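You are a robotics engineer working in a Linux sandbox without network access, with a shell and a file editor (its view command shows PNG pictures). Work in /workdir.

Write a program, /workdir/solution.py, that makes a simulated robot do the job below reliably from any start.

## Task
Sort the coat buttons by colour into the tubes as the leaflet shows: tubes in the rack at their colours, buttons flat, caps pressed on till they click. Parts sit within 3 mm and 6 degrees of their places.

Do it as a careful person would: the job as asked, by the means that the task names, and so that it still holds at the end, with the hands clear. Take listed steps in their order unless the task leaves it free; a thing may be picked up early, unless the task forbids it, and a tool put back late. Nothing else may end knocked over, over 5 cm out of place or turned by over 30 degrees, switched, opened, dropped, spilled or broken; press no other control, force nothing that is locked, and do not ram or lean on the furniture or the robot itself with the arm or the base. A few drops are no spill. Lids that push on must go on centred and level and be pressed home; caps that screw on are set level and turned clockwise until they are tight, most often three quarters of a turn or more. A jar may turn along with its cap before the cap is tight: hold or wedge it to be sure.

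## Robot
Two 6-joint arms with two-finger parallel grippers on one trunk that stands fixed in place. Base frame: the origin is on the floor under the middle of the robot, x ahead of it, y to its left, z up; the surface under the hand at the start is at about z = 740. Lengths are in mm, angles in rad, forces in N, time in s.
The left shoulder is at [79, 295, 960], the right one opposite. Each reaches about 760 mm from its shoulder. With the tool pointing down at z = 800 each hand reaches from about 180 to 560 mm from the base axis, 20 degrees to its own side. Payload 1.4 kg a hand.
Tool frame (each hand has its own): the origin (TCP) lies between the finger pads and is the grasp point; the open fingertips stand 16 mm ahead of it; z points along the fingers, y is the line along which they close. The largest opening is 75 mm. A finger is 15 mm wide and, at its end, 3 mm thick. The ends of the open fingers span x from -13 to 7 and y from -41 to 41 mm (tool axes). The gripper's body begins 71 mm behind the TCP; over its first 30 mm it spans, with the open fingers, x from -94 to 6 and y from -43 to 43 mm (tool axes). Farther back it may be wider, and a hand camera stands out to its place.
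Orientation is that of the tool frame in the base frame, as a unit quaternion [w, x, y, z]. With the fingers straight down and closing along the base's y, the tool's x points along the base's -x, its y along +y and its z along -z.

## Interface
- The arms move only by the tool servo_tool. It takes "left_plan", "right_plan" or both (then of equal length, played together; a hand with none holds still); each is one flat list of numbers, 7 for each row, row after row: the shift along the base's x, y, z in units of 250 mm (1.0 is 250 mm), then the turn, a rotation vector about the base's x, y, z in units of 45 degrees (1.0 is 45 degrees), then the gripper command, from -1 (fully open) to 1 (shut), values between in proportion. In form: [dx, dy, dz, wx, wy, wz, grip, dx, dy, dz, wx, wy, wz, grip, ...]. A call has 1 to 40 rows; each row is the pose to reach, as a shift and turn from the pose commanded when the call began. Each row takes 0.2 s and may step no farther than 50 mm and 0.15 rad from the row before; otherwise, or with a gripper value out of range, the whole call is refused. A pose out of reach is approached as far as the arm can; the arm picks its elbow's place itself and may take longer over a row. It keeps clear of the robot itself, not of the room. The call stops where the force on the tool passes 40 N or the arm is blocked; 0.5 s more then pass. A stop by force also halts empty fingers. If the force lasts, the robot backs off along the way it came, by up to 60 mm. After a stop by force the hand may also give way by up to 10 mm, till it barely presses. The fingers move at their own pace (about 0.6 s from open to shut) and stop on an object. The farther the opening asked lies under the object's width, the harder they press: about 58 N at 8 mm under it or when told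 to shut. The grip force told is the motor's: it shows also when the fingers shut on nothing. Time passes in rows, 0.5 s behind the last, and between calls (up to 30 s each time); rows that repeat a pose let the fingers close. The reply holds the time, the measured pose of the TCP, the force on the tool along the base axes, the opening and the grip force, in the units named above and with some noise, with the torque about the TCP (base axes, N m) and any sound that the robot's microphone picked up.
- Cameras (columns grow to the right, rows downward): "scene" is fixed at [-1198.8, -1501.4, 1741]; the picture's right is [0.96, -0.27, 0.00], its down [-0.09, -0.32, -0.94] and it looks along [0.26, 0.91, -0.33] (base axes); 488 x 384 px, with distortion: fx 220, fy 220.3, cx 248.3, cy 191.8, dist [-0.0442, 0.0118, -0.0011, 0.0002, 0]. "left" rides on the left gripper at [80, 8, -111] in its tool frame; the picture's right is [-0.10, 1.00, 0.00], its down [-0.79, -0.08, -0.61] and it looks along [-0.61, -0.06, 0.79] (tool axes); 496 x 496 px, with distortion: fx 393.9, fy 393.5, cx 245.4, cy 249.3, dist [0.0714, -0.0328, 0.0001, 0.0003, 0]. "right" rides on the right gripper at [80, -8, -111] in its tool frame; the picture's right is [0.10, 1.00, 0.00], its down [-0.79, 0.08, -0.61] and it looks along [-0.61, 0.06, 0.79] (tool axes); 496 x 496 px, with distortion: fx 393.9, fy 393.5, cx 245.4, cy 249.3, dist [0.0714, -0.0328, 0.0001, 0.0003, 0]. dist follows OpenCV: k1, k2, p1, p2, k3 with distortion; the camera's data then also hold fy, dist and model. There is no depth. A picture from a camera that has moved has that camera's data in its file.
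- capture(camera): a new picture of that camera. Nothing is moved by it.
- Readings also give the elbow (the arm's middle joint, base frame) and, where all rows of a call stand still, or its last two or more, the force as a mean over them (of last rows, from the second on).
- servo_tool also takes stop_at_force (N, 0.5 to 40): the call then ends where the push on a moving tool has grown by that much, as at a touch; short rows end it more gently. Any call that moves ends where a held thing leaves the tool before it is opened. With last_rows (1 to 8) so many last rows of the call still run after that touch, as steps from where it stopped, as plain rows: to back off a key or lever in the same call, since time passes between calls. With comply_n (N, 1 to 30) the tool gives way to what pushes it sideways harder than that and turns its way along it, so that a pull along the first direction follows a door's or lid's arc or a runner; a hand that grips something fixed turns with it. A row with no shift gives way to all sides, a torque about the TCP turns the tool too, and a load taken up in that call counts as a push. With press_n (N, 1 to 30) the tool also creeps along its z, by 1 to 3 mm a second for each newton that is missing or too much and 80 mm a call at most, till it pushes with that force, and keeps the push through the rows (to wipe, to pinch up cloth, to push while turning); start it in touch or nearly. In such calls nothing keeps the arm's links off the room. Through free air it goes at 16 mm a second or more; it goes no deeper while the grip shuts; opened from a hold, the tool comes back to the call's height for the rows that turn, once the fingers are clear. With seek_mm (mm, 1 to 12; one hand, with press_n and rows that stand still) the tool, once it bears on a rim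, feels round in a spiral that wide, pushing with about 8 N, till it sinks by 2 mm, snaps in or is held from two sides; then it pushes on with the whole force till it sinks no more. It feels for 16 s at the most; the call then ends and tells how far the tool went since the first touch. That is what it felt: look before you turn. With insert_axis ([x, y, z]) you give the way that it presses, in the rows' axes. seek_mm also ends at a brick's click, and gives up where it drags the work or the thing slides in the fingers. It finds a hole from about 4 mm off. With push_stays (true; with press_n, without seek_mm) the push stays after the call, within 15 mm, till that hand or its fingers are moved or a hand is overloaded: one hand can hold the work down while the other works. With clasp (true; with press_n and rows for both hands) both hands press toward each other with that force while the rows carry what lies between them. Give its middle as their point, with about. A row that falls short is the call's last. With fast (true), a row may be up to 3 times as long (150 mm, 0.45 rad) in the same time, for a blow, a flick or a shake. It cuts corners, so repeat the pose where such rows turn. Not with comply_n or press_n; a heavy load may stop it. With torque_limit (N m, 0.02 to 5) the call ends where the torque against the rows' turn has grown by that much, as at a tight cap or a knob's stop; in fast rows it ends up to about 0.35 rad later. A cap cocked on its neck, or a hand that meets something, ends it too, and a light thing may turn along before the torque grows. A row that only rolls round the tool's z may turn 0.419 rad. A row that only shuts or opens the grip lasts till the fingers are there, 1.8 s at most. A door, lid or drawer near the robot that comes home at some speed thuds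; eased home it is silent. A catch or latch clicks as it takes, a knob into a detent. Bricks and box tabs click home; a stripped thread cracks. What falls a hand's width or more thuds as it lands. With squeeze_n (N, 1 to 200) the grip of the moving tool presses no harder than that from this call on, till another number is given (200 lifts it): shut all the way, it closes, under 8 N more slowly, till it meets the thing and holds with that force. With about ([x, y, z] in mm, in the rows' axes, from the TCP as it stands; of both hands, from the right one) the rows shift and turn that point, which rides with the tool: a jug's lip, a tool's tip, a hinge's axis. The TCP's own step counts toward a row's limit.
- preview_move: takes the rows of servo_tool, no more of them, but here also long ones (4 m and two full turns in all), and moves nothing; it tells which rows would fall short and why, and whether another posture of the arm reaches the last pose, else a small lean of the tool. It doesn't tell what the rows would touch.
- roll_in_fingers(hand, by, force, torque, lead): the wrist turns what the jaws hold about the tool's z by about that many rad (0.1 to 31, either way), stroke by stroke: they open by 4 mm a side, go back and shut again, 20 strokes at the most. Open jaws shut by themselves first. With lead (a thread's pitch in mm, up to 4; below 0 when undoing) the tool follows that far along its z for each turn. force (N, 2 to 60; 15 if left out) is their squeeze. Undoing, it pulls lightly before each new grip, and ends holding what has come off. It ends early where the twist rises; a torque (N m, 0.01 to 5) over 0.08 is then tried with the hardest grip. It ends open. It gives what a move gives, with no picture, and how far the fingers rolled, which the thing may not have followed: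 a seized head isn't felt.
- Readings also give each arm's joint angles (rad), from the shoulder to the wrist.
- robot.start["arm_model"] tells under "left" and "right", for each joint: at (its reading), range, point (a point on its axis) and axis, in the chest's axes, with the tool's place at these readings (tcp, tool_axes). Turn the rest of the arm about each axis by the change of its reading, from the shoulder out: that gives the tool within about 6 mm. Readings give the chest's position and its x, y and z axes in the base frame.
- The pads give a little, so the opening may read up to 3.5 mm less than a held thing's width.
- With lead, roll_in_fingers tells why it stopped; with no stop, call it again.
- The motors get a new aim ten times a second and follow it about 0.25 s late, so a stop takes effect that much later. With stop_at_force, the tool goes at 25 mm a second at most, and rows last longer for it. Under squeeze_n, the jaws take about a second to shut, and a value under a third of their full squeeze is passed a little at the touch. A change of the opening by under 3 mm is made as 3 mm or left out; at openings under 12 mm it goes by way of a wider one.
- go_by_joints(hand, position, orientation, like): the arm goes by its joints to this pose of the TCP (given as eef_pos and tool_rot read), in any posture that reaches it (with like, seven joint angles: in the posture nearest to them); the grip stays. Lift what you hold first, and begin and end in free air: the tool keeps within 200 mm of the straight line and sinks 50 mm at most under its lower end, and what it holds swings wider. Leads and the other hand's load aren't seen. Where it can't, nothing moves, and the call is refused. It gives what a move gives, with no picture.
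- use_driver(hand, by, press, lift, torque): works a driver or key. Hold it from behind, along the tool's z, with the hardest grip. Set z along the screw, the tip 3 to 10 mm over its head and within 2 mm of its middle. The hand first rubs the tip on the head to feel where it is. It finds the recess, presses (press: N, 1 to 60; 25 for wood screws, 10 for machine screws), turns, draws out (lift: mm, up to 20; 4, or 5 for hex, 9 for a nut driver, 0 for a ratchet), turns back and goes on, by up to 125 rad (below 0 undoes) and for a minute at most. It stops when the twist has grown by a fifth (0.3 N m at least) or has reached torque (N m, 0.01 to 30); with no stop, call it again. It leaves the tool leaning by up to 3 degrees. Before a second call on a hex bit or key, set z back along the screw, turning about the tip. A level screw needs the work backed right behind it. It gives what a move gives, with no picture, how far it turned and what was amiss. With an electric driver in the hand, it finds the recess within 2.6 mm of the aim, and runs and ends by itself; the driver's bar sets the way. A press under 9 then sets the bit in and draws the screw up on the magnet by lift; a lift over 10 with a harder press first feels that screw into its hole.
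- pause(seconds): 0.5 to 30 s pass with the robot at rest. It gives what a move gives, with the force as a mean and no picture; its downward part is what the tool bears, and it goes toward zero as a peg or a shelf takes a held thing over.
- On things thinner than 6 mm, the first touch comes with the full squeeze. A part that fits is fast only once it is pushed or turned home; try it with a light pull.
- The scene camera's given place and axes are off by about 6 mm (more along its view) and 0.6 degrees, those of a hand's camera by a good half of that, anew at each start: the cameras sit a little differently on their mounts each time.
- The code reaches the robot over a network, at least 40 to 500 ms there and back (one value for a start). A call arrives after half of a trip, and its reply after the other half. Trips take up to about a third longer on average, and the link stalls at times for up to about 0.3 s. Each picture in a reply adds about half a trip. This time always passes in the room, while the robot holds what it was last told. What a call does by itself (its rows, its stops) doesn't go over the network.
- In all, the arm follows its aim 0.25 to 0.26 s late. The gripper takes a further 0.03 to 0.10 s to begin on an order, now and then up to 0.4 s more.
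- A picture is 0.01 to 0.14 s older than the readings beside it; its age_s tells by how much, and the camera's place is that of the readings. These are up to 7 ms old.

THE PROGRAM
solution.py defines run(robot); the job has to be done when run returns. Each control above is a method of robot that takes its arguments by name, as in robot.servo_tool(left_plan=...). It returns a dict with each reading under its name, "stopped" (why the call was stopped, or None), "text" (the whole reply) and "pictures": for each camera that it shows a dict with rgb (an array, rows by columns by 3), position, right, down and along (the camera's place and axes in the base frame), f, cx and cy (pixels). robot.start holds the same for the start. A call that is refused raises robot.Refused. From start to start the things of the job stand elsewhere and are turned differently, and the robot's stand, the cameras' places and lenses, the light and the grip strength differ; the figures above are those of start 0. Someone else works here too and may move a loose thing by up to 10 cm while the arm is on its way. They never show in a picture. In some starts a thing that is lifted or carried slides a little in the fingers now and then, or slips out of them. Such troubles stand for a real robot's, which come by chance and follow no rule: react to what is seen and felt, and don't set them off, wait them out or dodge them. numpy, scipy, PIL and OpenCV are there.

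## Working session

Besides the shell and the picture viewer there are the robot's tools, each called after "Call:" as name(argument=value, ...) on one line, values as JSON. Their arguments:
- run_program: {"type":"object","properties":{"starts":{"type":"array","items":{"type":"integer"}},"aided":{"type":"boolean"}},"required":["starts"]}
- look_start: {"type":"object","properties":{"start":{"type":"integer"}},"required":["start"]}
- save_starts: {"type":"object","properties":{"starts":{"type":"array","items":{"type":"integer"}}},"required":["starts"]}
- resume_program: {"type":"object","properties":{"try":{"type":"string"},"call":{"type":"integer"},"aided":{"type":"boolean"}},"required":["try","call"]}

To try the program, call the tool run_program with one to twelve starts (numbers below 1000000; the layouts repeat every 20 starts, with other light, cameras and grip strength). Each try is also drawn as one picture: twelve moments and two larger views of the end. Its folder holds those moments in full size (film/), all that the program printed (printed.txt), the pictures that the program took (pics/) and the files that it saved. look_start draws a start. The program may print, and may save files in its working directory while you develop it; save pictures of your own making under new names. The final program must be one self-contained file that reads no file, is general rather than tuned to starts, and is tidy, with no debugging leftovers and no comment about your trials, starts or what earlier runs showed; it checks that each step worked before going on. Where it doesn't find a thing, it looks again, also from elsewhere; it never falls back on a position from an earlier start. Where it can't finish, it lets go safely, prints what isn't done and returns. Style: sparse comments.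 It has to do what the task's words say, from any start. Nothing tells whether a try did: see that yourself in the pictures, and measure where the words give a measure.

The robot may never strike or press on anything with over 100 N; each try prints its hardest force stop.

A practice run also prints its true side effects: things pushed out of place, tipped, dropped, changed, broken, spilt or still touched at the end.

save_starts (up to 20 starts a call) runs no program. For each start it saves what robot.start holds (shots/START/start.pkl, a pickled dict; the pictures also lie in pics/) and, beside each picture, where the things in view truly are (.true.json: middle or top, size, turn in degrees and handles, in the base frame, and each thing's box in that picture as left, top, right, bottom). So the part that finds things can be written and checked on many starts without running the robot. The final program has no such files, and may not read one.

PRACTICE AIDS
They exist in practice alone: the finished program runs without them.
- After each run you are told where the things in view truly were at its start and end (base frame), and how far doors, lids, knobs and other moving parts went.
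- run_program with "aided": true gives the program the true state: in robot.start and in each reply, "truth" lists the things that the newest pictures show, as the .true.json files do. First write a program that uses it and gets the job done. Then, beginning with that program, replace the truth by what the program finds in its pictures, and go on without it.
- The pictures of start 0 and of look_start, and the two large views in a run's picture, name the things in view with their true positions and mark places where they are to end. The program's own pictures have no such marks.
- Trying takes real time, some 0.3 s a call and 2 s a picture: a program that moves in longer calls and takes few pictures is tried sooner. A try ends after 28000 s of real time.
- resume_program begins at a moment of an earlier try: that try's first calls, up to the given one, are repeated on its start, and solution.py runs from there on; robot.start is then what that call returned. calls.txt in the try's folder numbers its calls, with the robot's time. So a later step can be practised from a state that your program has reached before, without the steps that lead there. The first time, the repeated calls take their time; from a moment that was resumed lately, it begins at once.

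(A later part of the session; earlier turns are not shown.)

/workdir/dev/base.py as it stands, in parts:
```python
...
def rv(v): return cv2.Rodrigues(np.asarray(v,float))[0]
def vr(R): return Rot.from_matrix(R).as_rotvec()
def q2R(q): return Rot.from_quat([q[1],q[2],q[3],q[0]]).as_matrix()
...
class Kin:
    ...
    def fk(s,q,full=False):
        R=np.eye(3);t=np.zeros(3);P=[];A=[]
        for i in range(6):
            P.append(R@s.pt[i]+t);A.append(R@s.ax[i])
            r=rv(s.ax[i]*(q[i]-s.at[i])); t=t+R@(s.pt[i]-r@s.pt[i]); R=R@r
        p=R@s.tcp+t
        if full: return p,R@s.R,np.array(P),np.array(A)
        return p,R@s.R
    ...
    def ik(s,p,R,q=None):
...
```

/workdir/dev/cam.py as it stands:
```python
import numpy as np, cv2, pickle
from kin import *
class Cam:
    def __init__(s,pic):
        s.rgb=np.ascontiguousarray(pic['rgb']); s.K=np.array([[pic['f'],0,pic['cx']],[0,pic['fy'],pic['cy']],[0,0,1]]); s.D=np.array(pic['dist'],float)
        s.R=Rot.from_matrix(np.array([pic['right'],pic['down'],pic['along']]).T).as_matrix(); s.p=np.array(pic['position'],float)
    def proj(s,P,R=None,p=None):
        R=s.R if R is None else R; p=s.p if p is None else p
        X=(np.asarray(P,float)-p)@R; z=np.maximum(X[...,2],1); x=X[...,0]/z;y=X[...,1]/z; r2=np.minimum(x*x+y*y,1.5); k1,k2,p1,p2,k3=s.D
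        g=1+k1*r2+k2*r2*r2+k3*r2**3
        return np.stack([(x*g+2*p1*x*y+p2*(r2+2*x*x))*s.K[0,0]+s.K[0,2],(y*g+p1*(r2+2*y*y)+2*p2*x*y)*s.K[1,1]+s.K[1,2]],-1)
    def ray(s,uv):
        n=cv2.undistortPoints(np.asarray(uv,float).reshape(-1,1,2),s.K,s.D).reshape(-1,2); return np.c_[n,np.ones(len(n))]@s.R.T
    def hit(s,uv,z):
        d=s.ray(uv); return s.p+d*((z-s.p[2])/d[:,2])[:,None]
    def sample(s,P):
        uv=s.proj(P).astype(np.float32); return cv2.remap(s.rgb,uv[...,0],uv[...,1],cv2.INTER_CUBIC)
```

```bash
cd /workdir; cat > dev/t4.py <<'E'
import sys; sys.path.insert(0,'dev')
from trk import *
from scipy.optimize import least_squares
OUT=pickle.load(open('dev/fits.pkl','rb'))
np.set_printoptions(suppress=True,linewidth=200,precision=2)
def grav(K,q):
    p,R,P,A=K.fk(q,True)
    com=[(P[1]+P[2])/2,(P[2]+P[3])/2,P[4],P[5]+R[:,2]*40]; m=[1.47,.98,.47+.4,.9]; first=[1,2,3,5]
    tau=np.zeros(6)
    for c,mm,f in zip(com,m,first):
        for j in range(f+1): tau[j]+=A[j]@np.cross((c-P[j])/1000,[0,0,-9.81*mm])
    return tau
for run in ('005_start14','005_start4','005_start7'):
  for n in ('left','right'):
    D=[o for o in OUT if o['run']==run and o['arm']==n and o['f']['good']>.85*o['f']['n']]
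    if len(D)<9: continue
    K=Kin(D[0]['start'],n)
    for o in D:
        o['R']=q2R(o['last'][n+'_tool_rot']);o['p']=np.array(o['last'][n+'_eef_pos']);o['q']=np.array(o['last'][n+'_joint angles'])[J]; o['g']=grav(K,o['q'])
    for name,sg in (('tool only',[0]*6+[0]*4),('offsets',[.04]*6+[0]*4),('off+grav',[.04]*6+[.004,.004,.02,.02])):
        sig=np.array(sg+([3]*3+[.006]*3 if name!='tool only' else [20]*3+[.05]*3)+[1,1,.3,.01])+1e-9
        def res(z,show=False):
            x=z*sig;r=[z];S=[]
            Rk=rv([0,0,np.radians(D[0]['rk']['yaw'])+x[19]]);tk=np.r_[D[0]['rk']['centre'][:2],764]+x[16:19]
            for o in D:
                dq=x[:6].copy();dq[1:5]+=x[6:10]*o['g'][1:5]
                p0,R0=K.fk(o['q']);p1,R1=K.fk(o['q']+dq); dR=R1@R0.T
                cp=p1+dR@(o['cp']-p0)+R1@x[10:13]; dR=rv(R1@x[13:16])@dR
                tp=dR.T@(tk-cp)+o['cp'];Rp=dR.T@Rk
                e=np.r_[tp-o['f']['t'],vr(Rp@o['f']['R'].T)]
                Cv=np.linalg.inv(o['f']['H']+1e-6*np.eye(6))+np.diag([.2]*3+[.001]*3)**2
                r.append(np.linalg.cholesky(np.linalg.inv(Cv)).T@e); S.append(np.r_[e[:3],np.degrees(e[3:])])
            if show: print(run,n,name,'chi',np.sqrt(np.mean(np.concatenate(r)**2)).round(2),'rms',np.array(S).std(0),'| dq',np.degrees(x[:6]),np.degrees(x[6:10]),x[10:13],np.degrees(x[13:16]))
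            return np.concatenate(r)
        res(least_squares(res,np.zeros(20)).x,True)
E
python3 dev/t4.py
```

```text
005_start14 left tool only chi 4.74 rms [1.23 1.66 2.19 0.58 0.43 0.25] | dq [ 0.  0.  0. -0.  0.  0.] [0. 0. 0. 0.] [-5.07 10.35  1.13] [0.95 0.85 4.27]
005_start14 left offsets chi 1.91 rms [0.52 0.95 0.54 0.2  0.17 0.17] | dq [-1.23 -0.15  1.26 -0.53 -2.05 -4.09] [ 0.  0. -0.  0.] [-1.39 -3.37 -1.22] [-0.06  0.16  0.18]
005_start14 left off+grav chi 1.74 rms [0.39 0.94 0.5  0.21 0.19 0.17] | dq [-1.23  0.35 -0.07 -0.51 -2.08 -4.25] [-0.01  0.05  0.61 -1.16] [-1.02 -3.2  -0.54] [-0.02  0.33  0.16]
005_start14 right tool only chi 3.69 rms [1.02 1.13 1.52 0.3  0.81 0.32] | dq [ 0.  0.  0. -0.  0.  0.] [ 0.  0. -0.  0.] [-4.98 -5.31 -0.47] [ 0.97  0.96 -5.15]
005_start14 right offsets chi 2.27 rms [0.62 1.   0.6  0.21 0.33 0.23] | dq [-0.27  0.08  0.45  0.95  0.88 -3.75] [0. 0. 0. 0.] [-0.57  2.47 -0.64] [ 0.03  0.07 -0.16]
005_start14 right off+grav chi 2.17 rms [0.63 0.99 0.45 0.19 0.26 0.21] | dq [-0.18 -0.28  0.39  1.05  1.02 -3.7 ] [ 0.02 -0.09  0.86  1.17] [-0.41  2.17  3.51] [-0.03 -0.02 -0.15]
005_start4 right tool only chi 5.01 rms [1.41 1.6  3.15 1.13 1.05 0.17] | dq [ 0.  0. -0. -0.  0.  0.] [ 0. -0.  0.  0.] [13.41  5.08  0.17] [ 0.24 -2.77  0.93]
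005_start4 right offsets chi 2.04 rms [0.48 0.96 0.72 0.34 0.45 0.17] | dq [ 1.01 -0.04  0.1  -2.8   0.81 -0.98] [-0.  0. -0. -0.] [ 3.65  0.81 -3.45] [-0.01 -0.11 -0.1 ]
005_start4 right off+grav chi 1.89 rms [0.45 0.96 0.56 0.27 0.51 0.17] | dq [ 1.07 -2.36  2.22 -2.88  0.86 -1.15] [ 0.1  -0.14  0.06  1.55] [ 4.04  0.75 -0.62] [-0.02 -0.18 -0.1 ]
005_start7 left tool only chi 9.72 rms [1.75 3.12 3.33 0.97 0.71 0.19] | dq [ 0. -0. -0.  0.  0. -0.] [ 0. -0.  0.  0.] [-7.68  3.2   8.59] [0.45 1.19 1.24]
005_start7 left offsets chi 2.36 rms [0.56 0.67 0.54 0.16 0.46 0.18] | dq [-2.14  0.55  0.82  2.67 -0.94 -0.56] [ 0. -0.  0. -0.] [-1.37 -0.91  1.28] [-0.31 -0.09  0.08]
005_start7 left off+grav chi 2.05 rms [0.48 0.73 0.52 0.27 0.33 0.19] | dq [-2.15  2.19 -0.48  2.99 -1.04 -0.64] [-0.1  -0.06  0.58 -0.84] [-0.47 -0.94  4.95] [-0.41 -0.17  0.08]
005_start7 right tool only chi 3.08 rms [1.26 0.85 1.   0.36 0.47 0.14] | dq [ 0. -0.  0. -0.  0.  0.] [-0. -0.  0. -0.] [-10.14  -7.67   0.4 ] [-0.06  0.97 -4.16]
005_start7 right offsets chi 1.85 rms [0.83 0.55 0.48 0.3  0.26 0.14] | dq [-0.48 -0.32  0.93  0.53 -0.15 -3.73] [-0.  0.  0. -0.] [-4.92  1.9   2.41] [ 0.14 -0.29 -0.07]
005_start7 right off+grav chi 1.75 rms [0.8  0.54 0.37 0.29 0.18 0.15] | dq [-0.43 -0.4  -0.21  0.57 -0.07 -3.77] [0.01 0.1  0.6  1.01] [-5.04  1.42  4.95] [ 0.03 -0.37 -0.06]
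```

```bash
cd /workdir; cat > dev/t5.py <<'E'
import sys; sys.path.insert(0,'dev')
from trk import *
from scipy.optimize import least_squares
OUT=pickle.load(open('dev/fits.pkl','rb'))
np.set_printoptions(suppress=True,linewidth=220,precision=2)
def grav(K,q):
    p,R,P,A=K.fk(q,True)
    com=[(P[1]+P[2])/2,(P[2]+P[3])/2,P[4],P[5]+R[:,2]*40]; m=[1.47,.98,.47+.4,.9]; first=[1,2,3,5]
    tau=np.zeros(6)
    for c,mm,f in zip(com,m,first):
        for j in range(f+1): tau[j]+=A[j]@np.cross((c-P[j])/1000,[0,0,-9.81*mm])
    return tau
for run in ('005_start14','005_start4','005_start7'):
  LOG=pickle.load(open(f'runs/{run}/log.pkl','rb'))
  for n in ('left','right'):
    D=[o for o in OUT if o['run']==run and o['arm']==n and o['f']['good']>.85*o['f']['n']]
    if len(D)<9: continue
    K=Kin(D[0]['start'],n)
    for o in D:
        o['R']=q2R(o['last'][n+'_tool_rot']);o['p']=np.array(o['last'][n+'_eef_pos']);o['q']=np.array(o['last'][n+'_joint angles'])[J]; o['g']=grav(K,o['q'])
        e=[e for e in LOG if e['kind']=='go' and e['o']['t']==o['last']['t']][0]
        o['s']=np.clip((K.ik(e['p'],e['R'],o['q'])-o['q'])/np.array([4,8,6,6,4,4])*1000,-1,1)
    for name,sg in (('g',[.004,.004,.02,.02]+[0]*12),('g+dir',[.004,.004,.02,.02]+[.005]*6+[0]*6),('g+gsign',[.004,.004,.02,.02]+[0]*6+[.005]*6),('all',[.004,.004,.02,.02]+[.005]*12)):
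        sig=np.array([.04]*6+[3]*3+[.006]*3+[1,1,.3,.01]+sg)+1e-9
        def res(z,show=False):
            x=z*sig;r=[z];S=[]
            Rk=rv([0,0,np.radians(D[0]['rk']['yaw'])+x[15]]);tk=np.r_[D[0]['rk']['centre'][:2],764]+x[12:15]
            for o in D:
                dq=x[:6]+x[20:26]*o['s']+x[26:32]*np.tanh(o['g']/.05);dq[1:5]+=x[16:20]*o['g'][1:5]
                p0,R0=K.fk(o['q']);p1,R1=K.fk(o['q']+dq); dR=R1@R0.T
                cp=p1+dR@(o['cp']-p0)+R1@x[6:9]; dR=rv(R1@x[9:12])@dR
                tp=dR.T@(tk-cp)+o['cp'];Rp=dR.T@Rk
                e=np.r_[tp-o['f']['t'],vr(Rp@o['f']['R'].T)]
                Cv=np.linalg.inv(o['f']['H']+1e-6*np.eye(6))+np.diag([.2]*3+[.001]*3)**2
                r.append(np.linalg.cholesky(np.linalg.inv(Cv)).T@e); S.append(np.r_[e[:3],np.degrees(e[3:])])
            if show: print(run[4:],n,name.ljust(7),'chi',np.sqrt(np.mean(np.concatenate(r)**2)).round(2),'rms',np.array(S).std(0),'| g',np.degrees(x[16:20]),'dir',np.degrees(x[20:26]),'gs',np.degrees(x[26:32]))
            return np.concatenate(r)
        res(least_squares(res,np.zeros(32)).x,True)
E
python3 dev/t5.py
```

```text
start14 left g       chi 1.64 rms [0.39 0.94 0.5  0.21 0.19 0.17] | g [-0.01  0.05  0.61 -1.16] dir [-0.  0. -0. -0. -0. -0.] gs [-0. -0. -0.  0. -0.  0.]
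start14 left g+dir   chi 1.13 rms [0.27 0.55 0.36 0.21 0.15 0.15] | g [ 0.03  0.15  0.31 -0.22] dir [-0.15 -0.06  0.02  0.03  0.03  0.01] gs [ 0.  0. -0. -0.  0.  0.]
start14 left g+gsign chi 1.52 rms [0.27 0.84 0.54 0.18 0.18 0.18] | g [ 0.    0.06  0.91 -2.27] dir [ 0. -0.  0. -0.  0. -0.] gs [ 0.    0.   -0.   -0.01  0.33 -0.  ]
start14 left all     chi 1.11 rms [0.25 0.55 0.36 0.2  0.15 0.15] | g [ 0.03  0.14  0.42 -0.71] dir [-0.14 -0.06  0.02  0.03  0.02  0.03] gs [-0.   -0.   -0.01 -0.01  0.12  0.  ]
start14 right g       chi 2.05 rms [0.63 0.99 0.45 0.19 0.26 0.21] | g [ 0.02 -0.09  0.86  1.17] dir [ 0. -0. -0.  0. -0.  0.] gs [-0.  0.  0. -0.  0.  0.]
start14 right g+dir   chi 1.74 rms [0.53 0.87 0.42 0.16 0.27 0.17] | g [ 0.03 -0.11  0.75  1.33] dir [-0.15 -0.03  0.06  0.05  0.01 -0.03] gs [-0. -0. -0. -0.  0.  0.]
start14 right g+gsign chi 2.02 rms [0.63 0.94 0.46 0.19 0.27 0.21] | g [ 0.02 -0.07  0.91  0.41] dir [-0. -0.  0. -0. -0.  0.] gs [-0.   -0.01  0.    0.02  0.22 -0.  ]
start14 right all     chi 1.72 rms [0.54 0.82 0.42 0.15 0.27 0.17] | g [ 0.03 -0.09  0.79  0.72] dir [-0.15 -0.03  0.05  0.05  0.01 -0.03] gs [ 0.   -0.01  0.01  0.02  0.17  0.  ]
start4 right g       chi 1.78 rms [0.45 0.96 0.56 0.27 0.51 0.17] | g [ 0.1  -0.14  0.06  1.55] dir [-0.  0. -0.  0.  0.  0.] gs [-0. -0. -0.  0. -0.  0.]
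start4 right g+dir   chi 1.22 rms [0.33 0.55 0.42 0.26 0.49 0.1 ] | g [ 0.11 -0.06  0.15  1.18] dir [-0.14 -0.04  0.02  0.01 -0.03 -0.07] gs [-0. -0.  0.  0.  0.  0.]
start4 right g+gsign chi 1.77 rms [0.44 0.96 0.56 0.27 0.51 0.17] | g [ 0.1  -0.13  0.08  1.2 ] dir [ 0.  0. -0. -0. -0. -0.] gs [ 0.   -0.04  0.03 -0.04  0.09 -0.  ]
start4 right all     chi 1.18 rms [0.32 0.51 0.4  0.27 0.48 0.09] | g [ 0.11 -0.05  0.13  1.88] dir [-0.15 -0.03  0.03  0.01 -0.05 -0.07] gs [ 0.   -0.03  0.02 -0.04 -0.2  -0.  ]
start7 left g       chi 1.92 rms [0.48 0.73 0.52 0.27 0.33 0.19] | g [-0.1  -0.06  0.58 -0.84] dir [-0. -0.  0. -0.  0.  0.] gs [-0. -0.  0. -0.  0.  0.]
start7 left g+dir   chi 1.35 rms [0.32 0.38 0.27 0.24 0.27 0.16] | g [-0.08  0.21  0.62 -1.51] dir [-0.11 -0.19 -0.16 -0.05  0.07  0.05] gs [-0. -0.  0. -0.  0.  0.]
start7 left g+gsign chi 1.77 rms [0.34 0.56 0.51 0.3  0.38 0.18] | g [-0.11 -0.11  0.81 -2.29] dir [-0. -0. -0. -0. -0. -0.] gs [ 0.    0.03 -0.01  0.02  0.36  0.  ]
start7 left all     chi 1.35 rms [0.29 0.38 0.27 0.24 0.28 0.16] | g [-0.08  0.2   0.65 -1.79] dir [-0.1  -0.19 -0.16 -0.05  0.06  0.05] gs [-0.    0.03 -0.03  0.03  0.07  0.  ]
start7 right g       chi 1.65 rms [0.8  0.54 0.37 0.29 0.18 0.15] | g [0.01 0.1  0.6  1.01] dir [-0. -0. -0. -0.  0.  0.] gs [ 0. -0. -0. -0.  0.  0.]
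start7 right g+dir   chi 0.98 rms [0.42 0.39 0.28 0.25 0.19 0.08] | g [0.02 0.04 0.58 0.59] dir [-0.19  0.01  0.07  0.03 -0.01 -0.1 ] gs [-0.  0.  0. -0.  0.  0.]
start7 right g+gsign chi 1.65 rms [0.8  0.54 0.37 0.29 0.18 0.15] | g [0.01 0.1  0.6  0.95] dir [-0. -0.  0.  0. -0.  0.] gs [-0.   -0.01 -0.    0.01  0.01  0.  ]
start7 right all     chi 0.97 rms [0.42 0.37 0.28 0.25 0.2  0.08] | g [0.02 0.05 0.59 0.24] dir [-0.19  0.    0.06  0.03 -0.02 -0.09] gs [-0.   -0.01  0.    0.    0.09 -0.  ]
```

```bash
mkdir -p /workdir/src; cd /workdir/src; cat > a_geom.py <<'E'
"""Sort coat buttons into tubes by colour: tubes into the rack, buttons in, caps pressed on.

The joint readings are some degrees off, so each arm is calibrated against the rack as its camera
sees it, and every grasp and release is aimed from a close picture.
"""
import cv2
import numpy as np
from scipy.spatial.transform import Rotation

UP = np.array([0.0, 0.0, 1.0])
COLOURS = ("blue", "yellow", "pink", "cream")  # the leaflet's order, also along the rack
BUTTON_COUNT = dict(blue=3, yellow=3, pink=3, cream=2)

TABLE_Z, TRAY_Z, RACK_Z = 740.0, 744.0, 764.0
RACK_HALF = (140.0, 40.0)
HOLES = {c: np.array([u, 6.0, 0.0]) for c, u in zip(COLOURS, (-99.0, -33.0, 33.0, 99.0))}
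LABEL_HALF, LABEL_BACK = 19.0, -22.0

MAX_OPENING = 75.0
TIP = np.array([6.0, 0.0, 16.0])  # the fingertips' corner on the camera's side, tool frame
DOWN = np.diag([-1.0, 1.0, -1.0])


class Trouble(Exception):
    """A step that did not work out."""


def rot(v):
    return cv2.Rodrigues(np.asarray(v, float))[0]


def rotvec(R):
    return Rotation.from_matrix(R).as_rotvec()


def norm(v):
    return float(np.linalg.norm(v))


def wrap(a):
    return (a + np.pi) % (2 * np.pi) - np.pi


def attitude(heading, pitch):
    """Tool axes with the jaws level and the fingers pitched from straight down toward the heading."""
    return rot(UP * heading) @ rot([0, -pitch, 0]) @ DOWN


def heading_of(R):
    return np.arctan2(-R[0, 1], R[1, 1])


def pitch_of(R):
    return np.arctan2(-R[2, 0], -R[2, 2])


class Chain:
    """Nominal kinematics of one arm."""

    JOINTS = [0, 1, 3, 4, 5, 6]

    def __init__(self, model, chest):
        self.rest = np.array(model["at"])[self.JOINTS]
        self.limits = np.array(model["range"])[self.JOINTS]
        self.points = np.array(model["point"])[self.JOINTS] + chest
        axes = np.array(model["axis"])[self.JOINTS]
        self.axes = axes / np.linalg.norm(axes, axis=1)[:, None]
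        self.tcp = np.array(model["tcp"]) + chest
        self.tool = Rotation.from_matrix(np.array(model["tool_axes"]).T).as_matrix()
        self.shoulder = self.points[0]

    def forward(self, q):
        """Tool position and axes, and the Jacobian."""
        R, t = np.eye(3), np.zeros(3)
        points, axes = np.empty((6, 3)), np.empty((6, 3))
        for i in range(6):
            points[i], axes[i] = R @ self.points[i] + t, R @ self.axes[i]
            R = R @ rot(self.axes[i] * (q[i] - self.rest[i]))
            t = points[i] - R @ self.points[i]
        p = R @ self.tcp + t
        return p, R @ self.tool, np.vstack([np.cross(axes, p - points).T, axes.T])

    def inverse(self, p, R, q, forward=None):
        """Joint angles near q that give this pose, or None."""
        weight = np.array([1, 1, 1, 200, 200, 200.0])
        for _ in range(40):
            p1, R1, J = (forward or self.forward)(q)
            error = np.r_[p - p1, rotvec(R @ R1.T)] * weight
            if norm(error) < 0.02:
                return q
            J = J * weight[:, None]
            step = np.linalg.solve(J.T @ J + 10 * np.eye(6), J.T @ error)
            moved = np.clip(q + step * min(1, 0.5 / np.abs(step).max()), *self.limits.T)
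            if norm(moved - q) < 1e-6:
                break
            q = moved
        return None

E
cat > b_view.py <<'E'

def finger_hulls(width):
    """Convex pieces of the fingers and the gripper's body, in the tool frame."""
    levels = [[(6, 16, 2.2), (-3, 16, 2.2)], [(6.3, -2, 5.5), (-17, -2, 5.5)],
              [(7, -52, 28), (-62, -52, 28)], [(7, -74, 28), (-94, -74, 28)]]
    hulls = [np.array([(x, side * (width / 2 + k * thick), z) for x, z, thick in a + b for k in (0, 1)])
             for side in (1, -1) for a, b in zip(levels, levels[1:])]
    return hulls + [np.array([(x, y, z) for x in (7, -94) for y in (-46, 46) for z in (-64, -95)])]


def sample(image, uv):
    uv = uv.astype(np.float32)
    flat = uv.ndim == 2
    uv = uv[None] if flat else uv
    out = cv2.remap(image, uv[..., 0], uv[..., 1], cv2.INTER_LINEAR, borderValue=0)
    return out[0] if flat else out


class View:
    """A picture with the camera's place and a mask of what the gripper leaves free."""

    def __init__(self, picture, white):
        self.K = np.array([[picture["f"], 0, picture["cx"]],
                           [0, picture.get("fy", picture["f"]), picture["cy"]], [0, 0, 1]])
        self.dist = np.array(picture.get("dist", np.zeros(5)), float)
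        self.rgb = np.asarray(picture["rgb"], np.float32)
        self.image = cv2.GaussianBlur(self.rgb, (0, 0), 0.7) / np.float32(white)
        self.free = np.zeros(self.rgb.shape[:2], np.uint8)
        self.free[2:-2, 2:-2] = 1
        self.p, self.R = np.zeros(3), np.eye(3)

    def depth(self, points):
        return (points - self.p) @ self.R[:, 2]

    def project(self, points):
        local = (np.asarray(points, float) - self.p) @ self.R
        z = np.maximum(local[..., 2], 1)
        x, y = local[..., 0] / z, local[..., 1] / z
        r2 = np.minimum(x * x + y * y, 1.5)
        k1, k2, p1, p2, k3 = self.dist
        gain = 1 + r2 * (k1 + r2 * (k2 + r2 * k3))
        u = x * gain + 2 * p1 * x * y + p2 * (r2 + 2 * x * x)
        v = y * gain + 2 * p2 * x * y + p1 * (r2 + 2 * y * y)
        uv = np.stack([u * self.K[0, 0] + self.K[0, 2], v * self.K[1, 1] + self.K[1, 2]], -1)
        return np.clip(uv, -5000, 5000)

    def rays(self, uv):
        flat = cv2.undistortPoints(np.asarray(uv, float).reshape(-1, 1, 2), self.K, self.dist).reshape(-1, 2)
        return np.c_[flat, np.ones(len(flat))] @ self.R.T

    def without(self, hulls, margin):
        """The free mask less the outlines of these convex point sets."""
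        covered = np.zeros_like(self.free)
        for hull in hulls:
            hull = hull[self.depth(hull) > 10]
            if len(hull) > 2:
                cv2.fillConvexPoly(covered, cv2.convexHull(np.round(self.project(hull)).astype(np.int32)), 1)
        disc = cv2.getStructuringElement(cv2.MORPH_ELLIPSE, (2 * margin + 1,) * 2)
        return self.free * (cv2.dilate(covered, disc) == 0)

    def top_down(self, origin, size, pitch, z):
        """The picture as laid on the level plane at z, and where it is valid."""
        x, y = np.meshgrid(*[origin[i] + np.arange(size[i]) * pitch for i in (0, 1)])
        points = np.stack([x, y, np.full_like(x, z)], -1)
        uv = self.project(points)
        return sample(self.image, uv), (sample(self.free, uv) > 0) & (self.depth(points) > 20)


class Fit:
    """Pose of an edge model in a picture, refined from a guess with the covariance `prior`.

    `model(eye)` gives edge points and tangents in the thing's frame, as seen from `eye` in that frame.
    """

    def __init__(self, view, model, t0, R0, prior, start=3.0, free=None, faint=0.8):
        free = view.free if free is None else free
        stiffness = np.linalg.inv(prior)
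        x = np.zeros(6)
        scales = [s for s in (14, 10, 7, 5, 3.5, 2.5, 1.7, 1.2) if s <= start] + [1.0, 0.8, 0.8]
        for scale in scales:
            t, R = t0 + x[:3], rot(x[3:]) @ R0
            points, tangents = model((view.p - t) @ R)
            arms = points @ R.T
            uv = view.project(arms + t)
            along = view.project(arms + t + 0.2 * tangents @ R.T) - uv
            normal = np.c_[along[:, 1], -along[:, 0]] / (np.linalg.norm(along, axis=1)[:, None] + 1e-9)
            shift = np.stack([((view.project(arms + t + 0.1 * e) - uv) * normal).sum(1) * 10 for e in np.eye(3)], 1)
            J = np.c_[shift, np.cross(arms, shift)]
            offset, strength, seen = self.find_edges(view, free, uv, normal, scale)
            seen &= view.depth(arms + t) > 30
            trust = np.clip(strength / faint, 0, 1) ** 2 * seen
            step = np.zeros(6)
            for _ in range(5):
                w = trust / (1 + ((offset - J @ step) / (0.6 * scale)) ** 2) ** 2 / (1.5 * scale) ** 2
                info = J.T @ (J * w[:, None])
                step = np.linalg.solve(info + stiffness, J.T @ (w * offset) - stiffness @ x)
            x = x + step
        self.t, self.R, self.x = t0 + x[:3], rot(x[3:]) @ R0, x
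        self.info, self.cov = info, np.linalg.inv(info + stiffness)
        self.uv, self.residual, self.visible = uv + normal * offset[:, None], offset - J @ step, seen
        self.on_edge = seen & (trust > 0.2) & (np.abs(self.residual) < 1.0)
        self.count = int(self.on_edge.sum())
        self.share = self.count / max(1, seen.sum())
        self.seen = seen.mean()

    @staticmethod
    def find_edges(view, free, uv, normal, scale):
        step = 0.5 if scale < 3 else 1.0
        k = int(np.ceil((2.5 * scale + 2) / step))
        s = np.arange(-k, k + 1) * step
        line = uv[:, None] + normal[:, None] * s[None, :, None]
        ok = sample(free, line) > 0
        slope = np.linalg.norm(np.gradient(np.sqrt(sample(view.image, line) + 5), step, axis=1), axis=2)
        rows = np.arange(len(uv))
        i = np.clip((slope * ok * np.exp(-0.5 * (s / (1.5 * scale + 0.5)) ** 2)).argmax(1), 1, len(s) - 2)
        for _ in range(3):
            here = slope[rows, i]
            i = np.clip(i + (slope[rows, i + 1] > here) - (slope[rows, i - 1] > here), 1, len(s) - 2)
        a, b, c = slope[rows, i - 1], slope[rows, i], slope[rows, i + 1]
        offset = s[i] + step * np.clip(0.5 * (a - c) / np.minimum(a - 2 * b + c, -1e-6), -1, 1)
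        near = int(2 / step)
        return offset, b * ok[rows, i], ok[:, k - near:k + near + 1].all(1)


def spread(*sigmas):
    return np.diag(np.array(sigmas, float) ** 2)


def segment(a, b, step):
    a, b = np.array(a, float), np.array(b, float)
    n = max(2, int(norm(b - a) / step))
    return a + (np.arange(n)[:, None] + 0.5) / n * (b - a), np.tile((b - a) / norm(b - a), (n, 1))


def circle(radius, z, angles):
    c, s = np.cos(angles), np.sin(angles)
    return np.c_[radius * c, radius * s, z + 0 * c], np.c_[-s, c, 0 * c]


def joined(pieces):
    return np.vstack([p[0] for p in pieces]), np.vstack([p[1] for p in pieces])


def rack_edges():
    a, b = RACK_HALF
    corners = [(-a, b, 0), (a, b, 0), (a, -b, 0), (-a, -b, 0), (-a, b, 0)]
    pieces = [segment(p, q, 3) for p, q in zip(corners, corners[1:])]
    for u, _, _ in HOLES.values():
        left, right = u - LABEL_HALF, u + LABEL_HALF
        corners = [(left, -b, 0), (left, LABEL_BACK, 0), (right, LABEL_BACK, 0), (right, -b, 0)]
        pieces += [segment(p, q, 2) for p, q in zip(corners, corners[1:])]
    return joined(pieces)


RACK_EDGES = rack_edges()


def rack_model(eye):
    return RACK_EDGES


def search_rack(view):
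    """Rough place and turn of the rack: its wood and labels matched in a top-down map."""
    pitch, reach = 3.0, 168.0
    origin = np.array([130.0, -380.0]) - reach
    image, valid = view.top_down(origin, (295, 366), pitch, RACK_Z)
    r, g, b = np.moveaxis(image, -1, 0)
    total = r + g + b + 30
    rg, gb = (r - g) / total, (g - b) / total
    wood = (rg > 0.035) & (gb > 0.03) & (r > 60)
    blue, yellow, pink = rg + gb < -0.12, (gb > 0.08) & (rg <= 0.035), (rg > 0.06) & (gb < 0)
    maps = [np.float32(m & valid) for m in (wood, blue, yellow, pink, ~(wood | blue | yellow | pink))]
    x, y = np.meshgrid(*[np.arange(-reach, reach + 1, pitch)] * 2)
    best = (-np.inf, None, None)
    for yaw in np.radians(np.arange(0, 360, 5)):
        u, v = x * np.cos(yaw) + y * np.sin(yaw), y * np.cos(yaw) - x * np.sin(yaw)
        inside = 1.0 * ((abs(u) < RACK_HALF[0]) & (abs(v) < RACK_HALF[1]))
        around = ((abs(u) < RACK_HALF[0] + 15) & (abs(v) < RACK_HALF[1] + 15)) - inside
        labels = [inside * (abs(u - h[0]) < LABEL_HALF) * (v < LABEL_BACK) for h in HOLES.values()]
        kernels = [inside - around - 1.5 * sum(labels), 3 * labels[0], 3 * labels[1], 3 * labels[2],
                   2 * labels[3] - inside]
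        score = sum(cv2.matchTemplate(m, np.float32(k), cv2.TM_CCORR) for m, k in zip(maps, kernels))
        _, top, _, at = cv2.minMaxLoc(score)
        if top > best[0]:
            best = (top, np.r_[origin + reach + np.array(at) * pitch, RACK_Z], yaw)
    return best[0] * pitch ** 2 / (4 * RACK_HALF[0] * RACK_HALF[1]), best[1], best[2]


def fit_rack_widely(view, t, yaw, free=None):
    """The best rack fit from several guesses of the camera's tilt and distance."""
    guesses = [(np.zeros(3), 1.0)] + [(0.07 * np.array([np.cos(a), np.sin(a), 0]), k)
                                      for a in np.arange(4) * np.pi / 2 for k in (0.95, 1.05)]
    best = None
    for tilt, k in guesses:
        fit = Fit(view, rack_model, view.p + (t - view.p) * k, rot(tilt) @ rot(UP * yaw),
                  spread(25, 25, 25, 0.08, 0.08, 0.08), start=10, free=free)
        if best is None or fit.count > best.count:
            best = fit
        if best.share > 0.93:
            break
    return best


def table_white(view):
    """The camera's colour cast, from the grey that fills most of the picture."""
    pixels = view.rgb[view.free > 0]
    pixels = pixels[(pixels.min(1) > 70) & (pixels.max(1) < 245)]
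    tint = pixels / pixels.mean(1, keepdims=True)
    tint = tint[np.abs(tint - 1).max(1) < 0.2]
    if len(tint) < 2000:
        return np.ones(3)
    white = np.median(tint, 0)
    for _ in range(5):
        white = np.median(tint[np.argsort(np.abs(tint - white).sum(1))[:len(tint) // 3]], 0)
    return white


def fingertip_pixel(view, guess, outward):
    """Where a fingertip's dark outline ends against the table, to a part of a pixel; or None."""
    grey = view.rgb.mean(2)
    across = np.array([-outward[1], outward[0]])
    a, b = np.meshgrid(np.arange(-32, 32, 0.25), np.arange(-32, 40, 0.25))
    patch = sample(grey, guess + a[..., None] * across - b[..., None] * outward)
    dark, bright = np.percentile(patch, 4), np.median(patch[:40])
    if bright < dark + 35:
        return None
    _, labels = cv2.connectedComponents(np.uint8(patch < (dark + bright) / 2))
    base = labels[-1][labels[-1] > 0]
    if not len(base):
        return None
    finger = labels == np.bincount(base).argmax()
    widths = finger.sum(1) / 4
    top = int(np.argmax(widths >= 3.5))
    if top < 8 or top + 24 >= len(widths) or not 5 < widths[top + 16] < 16:
        return None
    middle = a[top + 6:top + 12][finger[top + 6:top + 12]].mean()
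    return guess + middle * across - b[top, 0] * outward

E
cat > d_hand.py <<'E'

class Calibration:
    """Kalman filter over both arms' errors and the rack's place."""

    # joint zeros, joint gains, sag, base play, tool shift, camera turn, stand tilt and height
    SIGMA = np.array([0.04] * 6 + [0.006] * 6 + [0.002, 0.002, 0.01, 0.015] + [0.0008]
                     + [1.5] * 3 + [0.006] * 3 + [0.002, 0.002, 2.0])
    N = len(SIGMA)

    def __init__(self):
        self.x = np.zeros(2 * self.N + 3)
        self.x[[16, 16 + self.N]] = 0.0026
        self.P = spread(*self.SIGMA, *self.SIGMA, 1, 1, 1)

    def errors(self, hand, x=None):
        return (self.x if x is None else x)[hand.index * self.N:(hand.index + 1) * self.N]

    def rack(self, x=None):
        x = self.x if x is None else x
        return np.array([x[-3], x[-2], RACK_Z]), rot(UP * x[-1])

    def forget_rack(self, t, yaw):
        self.x[-3:] = t[0], t[1], yaw
        self.P[-3:], self.P[:, -3:] = 0, 0
        self.P[-3:, -3:] = spread(40, 40, 0.15)

    def predict(self, hand, view):
        """Where the rack should appear in this view's frame, and how that depends on the state."""
        def apparent(x):
            p, R = hand.camera(view.q, view.play, self.errors(hand, x))
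            t, Q = self.rack(x)
            back = view.R @ R.T
            return view.p + back @ (t - p), back @ Q

        t, R = apparent(self.x)
        H = np.zeros((6, len(self.x)))
        for i in [*range(hand.index * self.N, (hand.index + 1) * self.N), -3, -2, -1]:
            x = self.x.copy()
            x[i] += 1e-4
            t1, R1 = apparent(x)
            H[:, i] = np.r_[t1 - t, rotvec(R1 @ R.T)] / 1e-4
        return t, R, H

    def update(self, hand, view, fit):
        self.P[-3:, -3:] += spread(0.1, 0.1, 0.0005)
        noise = np.linalg.inv(fit.info + np.linalg.inv(spread(50, 50, 50, 0.3, 0.3, 0.3)))
        noise += spread(0.5, 0.5, 0.4, 0.004, 0.004, 0.003)
        before = self.x.copy()
        for _ in range(2):
            t, R, H = self.predict(hand, view)
            surprise = np.r_[fit.t - t, rotvec(fit.R @ R.T)] + H @ (self.x - before)
            gain = self.P @ H.T @ np.linalg.inv(H @ self.P @ H.T + noise)
            self.x = before + gain @ surprise
        self.P = self.P - gain @ H @ self.P
        self.P = (self.P + self.P.T) / 2


class Hand:
    """One arm. Poses given to it and told by it are the true ones, as far as the calibration knows."""

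    MIDDLE = np.array([0, 0.6, 1.2, 1.1, 1.57, 0])
    PLAY = 0.0026

    def __init__(self, robot, name, calibration):
        start = robot.start
        self.robot, self.name, self.calibration = robot, name, calibration
        self.index, self.side = (0, 1) if name == "left" else (1, -1)
        self.chain = Chain(start["arm_model"][name], np.array(start["chest position"], float))
        self.q = self.chain.rest
        self.play = 0.0  # where the base joint stands in its play, -1 to 1
        self.band = np.array([6, 14, 11, 12, 8, 9]) / 1000  # how far each joint trails its aim
        self.bias = np.zeros(6)
        self.direction = np.zeros(6)
        self.grip = -1.0
        self.white = np.ones(3)
        p, R = self.chain.tcp, self.chain.tool
        self.aim = p, R
        eye, axes = self.told_camera(start["pictures"][name])
        self.told_mount = (eye - p) @ R, R.T @ axes
        self.mount_shift = np.zeros(3)
        self.read(start)

    @staticmethod
    def told_camera(picture):
        axes = np.array([picture["right"], picture["down"], picture["along"]], float).T
        return np.array(picture["position"], float), Rotation.from_matrix(axes).as_matrix()

    def forward(self, q, play=0.0, e=None):
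        e = self.calibration.errors(self) if e is None else e
        levers = self.chain.forward(q)[2][2, 1:5] / np.array([60, 100, 200, 200])
        dq = e[:6] + e[6:12] * (q - self.MIDDLE) - np.r_[-e[16] * play, e[12:16] * levers, 0]
        p, R, J = self.chain.forward(q + dq)
        tilt = rot([e[23], e[24], 0])
        return self.chain.shoulder + tilt @ (p + R @ e[17:20] - self.chain.shoulder) + UP * e[25], tilt @ R, J

    def camera(self, q, play, e=None):
        e = self.calibration.errors(self) if e is None else e
        p, R, _ = self.forward(q, play, e)
        eye, axes = self.told_mount
        turn = rot(e[20:23])
        return p + R @ (TIP + turn @ (eye + self.mount_shift - TIP)), R @ turn @ axes

    def pose(self):
        return self.forward(self.q, self.play)[:2]

    def solve(self, p, R, q=None):
        return self.chain.inverse(p, R, self.q if q is None else q, self.forward)

    def bearing(self, p):
        return np.arctan2(*(p - self.chain.shoulder)[1::-1])

    def reaches(self, p, R, elbow=0.5):
        guess = self.MIDDLE + np.r_[-self.side * self.bearing(p), np.zeros(5)]
        q = self.solve(p, R, guess)
        low, high = self.chain.limits.T
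        return q is not None and q[2] > elbow and (q > low + 0.08).all() and (q < high - 0.08).all()

    def note(self, p, R):
        q = self.chain.inverse(p, R, self.q)
        if q is None:
            q = np.array(self.reply[self.name + "_joint angles"])[Chain.JOINTS]
        self.play = float(np.clip(self.play - (q[0] - self.q[0]) / self.PLAY, -1, 1))
        self.q = q

    def read(self, reply):
        self.reply = reply
        w, x, y, z = reply[self.name + "_tool_rot"]
        self.note(np.array(reply[self.name + "_eef_pos"], float), Rotation.from_quat([x, y, z, w]).as_matrix())
        self.width = reply[self.name + "_width"]
        self.force = np.array(reply[self.name + "_contact_force"], float)

    def lag(self):
        q = self.chain.inverse(*self.aim, self.q)
        return np.zeros(6) if q is None else q - self.q

    def send(self, aims, **options):
        """Play aims, given as readings, one a row; tells why the call was stopped, or None."""
        for first in range(0, len(aims), 40):
            p0, R0 = self.aim
            plan = [float(v) for p, R in aims[first:first + 40]
                    for v in (*(p - p0) / 250, *rotvec(R @ R0.T) / (np.pi / 4), self.grip)]
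            self.read(self.robot.servo_tool(**{self.name + "_plan": plan}, **options))
            self.aim = aims[first:first + 40][-1]
            if self.reply["stopped"]:
                self.aim = self.chain.forward(self.q)[:2]
                return self.reply["stopped"]
        return None

    def move(self, *waypoints, step=35.0, rest=1, learn=True, **options):
        """Go straight through the waypoints, leading each joint by as much as its friction holds it back."""
        p0, R0 = self.pose()
        q, play, lag, before = self.q, self.play, self.lag(), self.q
        direction = np.zeros(6)
        aims = [self.aim]
        for p1, R1 in waypoints:
            turn = rotvec(R1 @ R0.T)
            n = int(max(1, np.ceil(norm(p1 - p0) / step), np.ceil(norm(turn) / 0.11)))
            for k in np.arange(1, n + 1) / n:
                goal = self.solve(p0 + k * (p1 - p0), rot(k * turn) @ R0, q)
                if goal is None:
                    raise Trouble("a pose is out of reach")
                slack = self.calibration.errors(self)[16]
                change = goal - q - np.r_[slack * play, np.zeros(5)]
                moves = np.abs(change) > np.array([0.4, 0.5, 0.5, 1, 1.5, 2]) / 1000
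                direction = np.where(moves, np.sign(change), direction)
                play = -direction[0] if moves[0] else play
                goal[0] -= slack * play
                q = np.where(moves, goal, q)
                lead = self.bias + direction * self.band
                if norm(q - before) < 0.05:
                    lead = np.where((lag - lead) * direction > 0, lag, lead)
                lag = np.where(moves, lead, lag)
                aims += self.bridge(aims[-1], self.chain.forward(q + lag)[:2])
            p0, R0 = p1, R1
        stopped = self.send(aims[1:] + aims[-1:] * rest, **options)
        if learn and not stopped:
            self.learn(direction, self.q - before)
        return stopped

    @staticmethod
    def bridge(a, b):
        turn = rotvec(b[1] @ a[1].T)
        n = int(max(1, np.ceil(norm(b[0] - a[0]) / 48), np.ceil(norm(turn) / 0.145)))
        return [(a[0] + k * (b[0] - a[0]), rot(k * turn) @ a[1]) for k in np.arange(1, n + 1) / n]

    def learn(self, direction, travel):
        miss = self.lag() - self.bias - direction * self.band
        moved = (direction != 0) & (np.abs(travel) > 0.003)
        self.bias += 0.5 * miss * moved
        self.band = np.clip(self.band + 0.15 * miss * direction * moved, 0.002, 0.03)

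    def settle(self, p, R, within=0.5, height=1.0, tries=6):
        """Move until the readings agree with the pose; tells whether they do."""
        for attempt in range(tries + 1):
            p1, R1 = self.pose()
            if norm((p - p1)[:2]) < within and abs(p[2] - p1[2]) < height and norm(rotvec(R @ R1.T)) < 0.012:
                return True
            if attempt == tries or self.move((p, R), step=12, rest=0):
                return False

    def jaws(self, width, rows=2, **options):
        self.grip = float(np.clip(1 - 2 * width / MAX_OPENING, -1, 1))
        return self.send([self.aim] * rows, **options)

    def look(self):
        picture = self.robot.capture(camera=self.name)["pictures"][self.name]
        eye, axes = self.told_camera(picture)
        R = axes @ self.told_mount[1].T
        self.note(eye - R @ self.told_mount[0], R)
        view = View(picture, self.white)
        view.q, view.play = self.q, self.play
        self.place_view(view)
        p, R = view.tool
        margin = 3 if self.mount_shift.any() else 16
        view.free = view.without([hull @ R.T + p for hull in finger_hulls(self.width)], margin)
        return view

    def place_view(self, view):
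        view.p, view.R = self.camera(view.q, view.play)
        view.tool = self.forward(view.q, view.play)[:2]

    def find_fingertips(self, view):
        """Correct the camera's place on the gripper from where the open fingertips show."""
        p, R = view.tool
        tips, rows, targets = [], [], []
        for side in (1, -1):
            tip = p + R @ (TIP + [0, side * (self.width / 2 + 1.1), 0])
            guess = view.project(tip)
            outward = guess - view.project(tip - 10 * R[:, 2] + side * R[:, 1])
            pixel = fingertip_pixel(view, guess, outward / norm(outward))
            if pixel is None:
                return False
            ray = view.rays(pixel)[0]
            across = np.eye(3) - np.outer(ray, ray) / (ray @ ray)
            rows.append(across)
            targets.append(across @ (tip - view.p))
        shift, miss = np.linalg.lstsq(np.vstack(rows), np.concatenate(targets), rcond=None)[:2]
        if norm(shift) > 14 or miss[0] > 1.0:
            return False
        self.mount_shift = self.mount_shift + shift @ R
        self.place_view(view)
        return True

    def viewpoint(self, target, distance, pitch, swing=0.0, above=0.36):
        """The pose whose camera has the target at this distance, `above` rad over the picture's middle."""
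        eye, axes = self.told_mount
        R = attitude(self.bearing(target) + swing, pitch)
        ray = R @ axes @ np.array([0, -np.sin(above), np.cos(above)])
        return target - distance * ray - R @ eye, R

E
cat > /workdir/dev/hook.py <<'E'


import pickle as _pickle
class _Rec:
    def __init__(s,robot):
        s._r=robot; s.start=robot.start; s.Refused=robot.Refused; s.log=[('start',{},robot.start)]; s.notes=[]; s.truth=robot.start.get('truth'); s.t=0
    def __getattr__(s,name):
        f=getattr(s._r,name)
        def g(**kw):
            o=f(**kw); s.log.append((name,kw,o)); s.truth=o.get('truth',s.truth); s.t=o.get('t',s.t)
            return o
        return g
    def note(s,**kw): kw['call']=len(s.log)-1; s.notes.append(kw)
    def save(s): _pickle.dump((s.log,s.notes),open('log.pkl','wb'))
_run=run
def run(robot):
    global REC
    REC=_Rec(robot); np.set_printoptions(suppress=True,precision=2,linewidth=200)
    try: _run(REC)
    finally: REC.save()
E
cat > /workdir/dev/e1.py <<'E'

class Job:
    def __init__(s,robot):
        s.cal=Calibration(); s.hands=[Hand(robot,n,s.cal) for n in ('left','right')]; s.found=False
    def park(s,h): h.move((np.array([250.,h.side*330,980]),attitude(0,0)),rest=0)
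    def see_rack(s,h,v,wide=False):
        t,R,H=s.cal.predict(h,v); C=H@s.cal.P@H.T+spread(1.5,1.5,1.5,.01,.01,.01)
        if wide:
            sc,t,yaw=search_rack(v); f=fit_rack_widely(v,t,yaw); print('search',round(sc,2),t,np.degrees(yaw))
            if not s.found: s.cal.forget_rack(f.t,np.arctan2(f.R[1,0],f.R[0,0])); s.found=True
        else: f=Fit(v,rack_model,t,R,C,start=10)
        print(h.name,'rack',f.count,round(f.share,2),f.t-t,np.degrees(rotvec(f.R@R.T)),'sig',np.sqrt(np.diag(C))[:3])
        if f.share>.8: s.cal.update(h,v,f); h.place_view(v)
        return f
def run(robot):
    j=Job(robot)
    for h in j.hands: j.park(h)
    T=lambda n:[np.array(t['centre']) for t in robot.truth if n in t['name']]
    for h in j.hands:
        h.move((np.array([300.,h.side*110,1090]),attitude(-h.side*.55,0)))
        v=h.look(); h.white=table_white(v); print('white',h.white,'tips',h.find_fingertips(v),h.mount_shift)
        sc,t,yaw=search_rack(v); print('first',round(sc,2),t,np.degrees(yaw))
        first=True
        for d,pitch,swing in ((330,0,0),(250,.5,0),(240,.15,.7),(240,.15,-.7),(190,.3,0)):
            for k in range(12):
                p,R=h.viewpoint(t,d,pitch+k*.06,swing)
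                if h.reaches(p,R): break
            else: continue
            h.move((p,R)); v=h.look(); j.see_rack(h,v,first); first=False; t=j.cal.rack()[0]
            m=h.mount_shift.copy(); print('tips',h.find_fingertips(v),h.mount_shift); h.mount_shift=m
        print(j.cal.rack()[0],np.degrees(j.cal.x[-1]),T('rack'))
        rng=np.random.default_rng(0)
        for c in COLOURS:
            t,Q=j.cal.rack(); g=t+Q@HOLES[c]+UP*50
            for pitch in np.arange(0,.8,.05):
                R=attitude(h.bearing(g),pitch)
                if h.reaches(g+UP*30,R): break
            h.move((g+UP*30,R)); j.see_rack(h,h.look())
            for goal in (g+UP*10,g+UP*10+np.r_[rng.normal(0,1.5,2),0],g):
                errs=[]
                for k in range(5):
                    h.move((goal,R),step=12,rest=0); errs.append(h.pose()[0]-goal)
                print('   settle',*errs)
            j.see_rack(h,h.look()); print('  band',h.band*1000,'bias',h.bias*1000)
        h.move((h.pose()[0]+UP*80,h.pose()[1]))
        h.move((np.array([250.,h.side*270,1060]),attitude(0,0))); v=h.look(); REC.note(tag='over',p=v.p,R=v.R,tool=v.tool,hand=h.name,w=h.width)
        for g in (T('button')[:3] if h.side>0 else T('banded')[:3]+T('cap')[:2]):
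            for pitch in (0,.5):
                g=np.r_[g[:2],815 if h.side<0 else 785]; R=attitude(h.bearing(g),pitch)
                if h.reaches(g,R):
                    h.move((g,R)); v=h.look(); REC.note(tag='near',p=v.p,R=v.R,tool=v.tool,hand=h.name,w=h.width,g=g)
        j.park(h)
E
cd /workdir; cat src/a_geom.py src/b_view.py src/d_hand.py dev/e1.py dev/hook.py > solution.py
```

```text
(no output)
```

Call:
run_program(starts=[4], aided=true)

```text
start 4: the program crashed; ended at 4 s after 2 calls; force stops 0; side effects: none; picture: runs/006_start4/film.png
truly, at the start (base frame, mm): tube rack middle [430.0, -35.0, 752.0], turned -120.0 degrees; blue-banded tube middle [555.0, -299.0, 763.0], turned -96.0 degrees; coat button middle [326.0, 304.0, 747.0], turned -29.0 degrees; coat button middle [420.0, 262.0, 747.0], turned -80.0 degrees; coat button middle [283.0, 189.0, 747.0], turned -81.0 degrees; yellow-banded tube middle [411.0, -285.0, 763.0], turned -96.0 degrees; coat button middle [445.0, 322.0, 747.0], turned -37.0 degrees; coat button middle [305.0, 246.0, 747.0], turned -42.0 degrees; coat button middle [400.0, 201.0, 747.0], turned -1.0 degrees; coat button middle [272.0, 299.0, 747.0], turned -27.0 degrees; coat button middle [361.0, 255.0, 747.0], turned -37.0 degrees; coat button middle [453.0, 209.0, 747.0], turned -39.0 degrees; cream-banded tube middle [483.0, -292.0, 763.0], turned -96.0 degrees; coat button middle [387.0, 314.0, 747.0], turned -61.0 degrees; coat button middle [342.0, 192.0, 747.0], turned -83.0 degrees; tube cap middle [476.0, -362.0, 751.0], turned -96.0 degrees
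truly, at the end (base frame, mm): tube rack middle [430.0, -35.0, 752.0], turned -120.0 degrees; blue-banded tube middle [555.0, -299.0, 763.0], turned -96.0 degrees; coat button middle [326.0, 304.0, 747.0], turned -29.0 degrees; coat button middle [420.0, 262.0, 747.0], turned -80.0 degrees; coat button middle [283.0, 189.0, 747.0], turned -81.0 degrees; yellow-banded tube middle [411.0, -285.0, 763.0], turned -96.0 degrees; coat button middle [445.0, 322.0, 747.0], turned -37.0 degrees; coat button middle [305.0, 246.0, 747.0], turned -42.0 degrees; coat button middle [400.0, 201.0, 747.0], turned -1.0 degrees; pink-banded tube middle [626.0, -306.0, 763.0], turned -96.0 degrees; coat button middle [272.0, 299.0, 747.0], turned -27.0 degrees; coat button middle [361.0, 255.0, 747.0], turned -37.0 degrees; coat button middle [453.0, 209.0, 747.0], turned -39.0 degrees; cream-banded tube middle [483.0, -292.0, 763.0], turned -96.0 degrees; coat button middle [387.0, 314.0, 747.0], turned -61.0 degrees; coat button middle [342.0, 192.0, 747.0], turned -83.0 degrees
Traceback (most recent call last):
  File "solution.py", line 657, in run
    try: _run(REC)
         ~~~~^^^^^
  File "solution.py", line 606, in run
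    h.move((np.array([300.,h.side*110,1090]),attitude(-h.side*.55,0)))
    ~~~~~~^^^^^^^^^^^^^^^^^^^^^^^^^^^^^^^^^^^^^^^^^^^^^^^^^^^^^^^^^^^^
  File "solution.py", line 497, in move
    raise Trouble("a pose is out of reach")
<run_path>.Trouble: a pose is out of reach
```

```bash
cd /workdir; d=$(ls -d runs/* | tail -1); head -48 $d/printed.txt
```

```text
Traceback (most recent call last):
  File "solution.py", line 657, in run
    try: _run(REC)
         ~~~~^^^^^
  File "solution.py", line 606, in run
    h.move((np.array([300.,h.side*110,1090]),attitude(-h.side*.55,0)))
    ~~~~~~^^^^^^^^^^^^^^^^^^^^^^^^^^^^^^^^^^^^^^^^^^^^^^^^^^^^^^^^^^^^
  File "solution.py", line 497, in move
    raise Trouble("a pose is out of reach")
<run_path>.Trouble: a pose is out of reach
```

```bash
cd /workdir; cat > dev/t6.py <<'E'
import pickle
exec(open('src/a_geom.py').read()+open('src/b_view.py').read()+open('src/d_hand.py').read())
class R: start=pickle.load(open('shots/0/start.pkl','rb'))
h=Hand(R,'left',Calibration())
for th in (-20,-10,0,10,20,30,40):
    row=[]
    for r in (130,170,210,250,290,330,370,410,450,490,530,570):
        zs=[z for z in range(760,1250,10) if h.reaches(np.array([60+r,300,z]),attitude(0,np.radians(th)))]
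        row.append('%d:%s'%(r,'%d-%d'%(zs[0],zs[-1]) if zs else '-'))
    print(th,*row)
E
python3 dev/t6.py
```

```text
-20 130:760-950 170:760-950 210:760-940 250:760-930 290:760-910 330:760-870 370:760-820 410:- 450:- 490:- 530:- 570:-
-10 130:760-970 170:760-980 210:760-980 250:760-970 290:760-960 330:760-940 370:760-900 410:760-850 450:- 490:- 530:- 570:-
0 130:760-990 170:760-1000 210:760-1010 250:760-1010 290:760-1000 330:760-990 370:760-970 410:760-940 450:760-890 490:- 530:- 570:-
10 130:760-1020 170:760-1030 210:760-1040 250:760-1050 290:760-1050 330:760-1040 370:760-1020 410:760-1000 450:760-970 490:760-910 530:- 570:-
20 130:800-1040 170:760-1070 210:760-1080 250:760-1090 290:760-1090 330:760-1090 370:760-1080 410:760-1060 450:760-1040 490:760-990 530:760-920 570:760-770
30 130:840-1080 170:810-1110 210:760-1120 250:760-1140 290:760-1140 330:760-1140 370:760-1130 410:760-1120 450:760-1100 490:760-1060 530:760-1010 570:760-930
40 130:860-1120 170:850-1150 210:830-1170 250:760-1180 290:760-1190 330:760-1190 370:760-1190 410:760-1170 450:760-1150 490:760-1120 530:760-1080 570:760-1020
```

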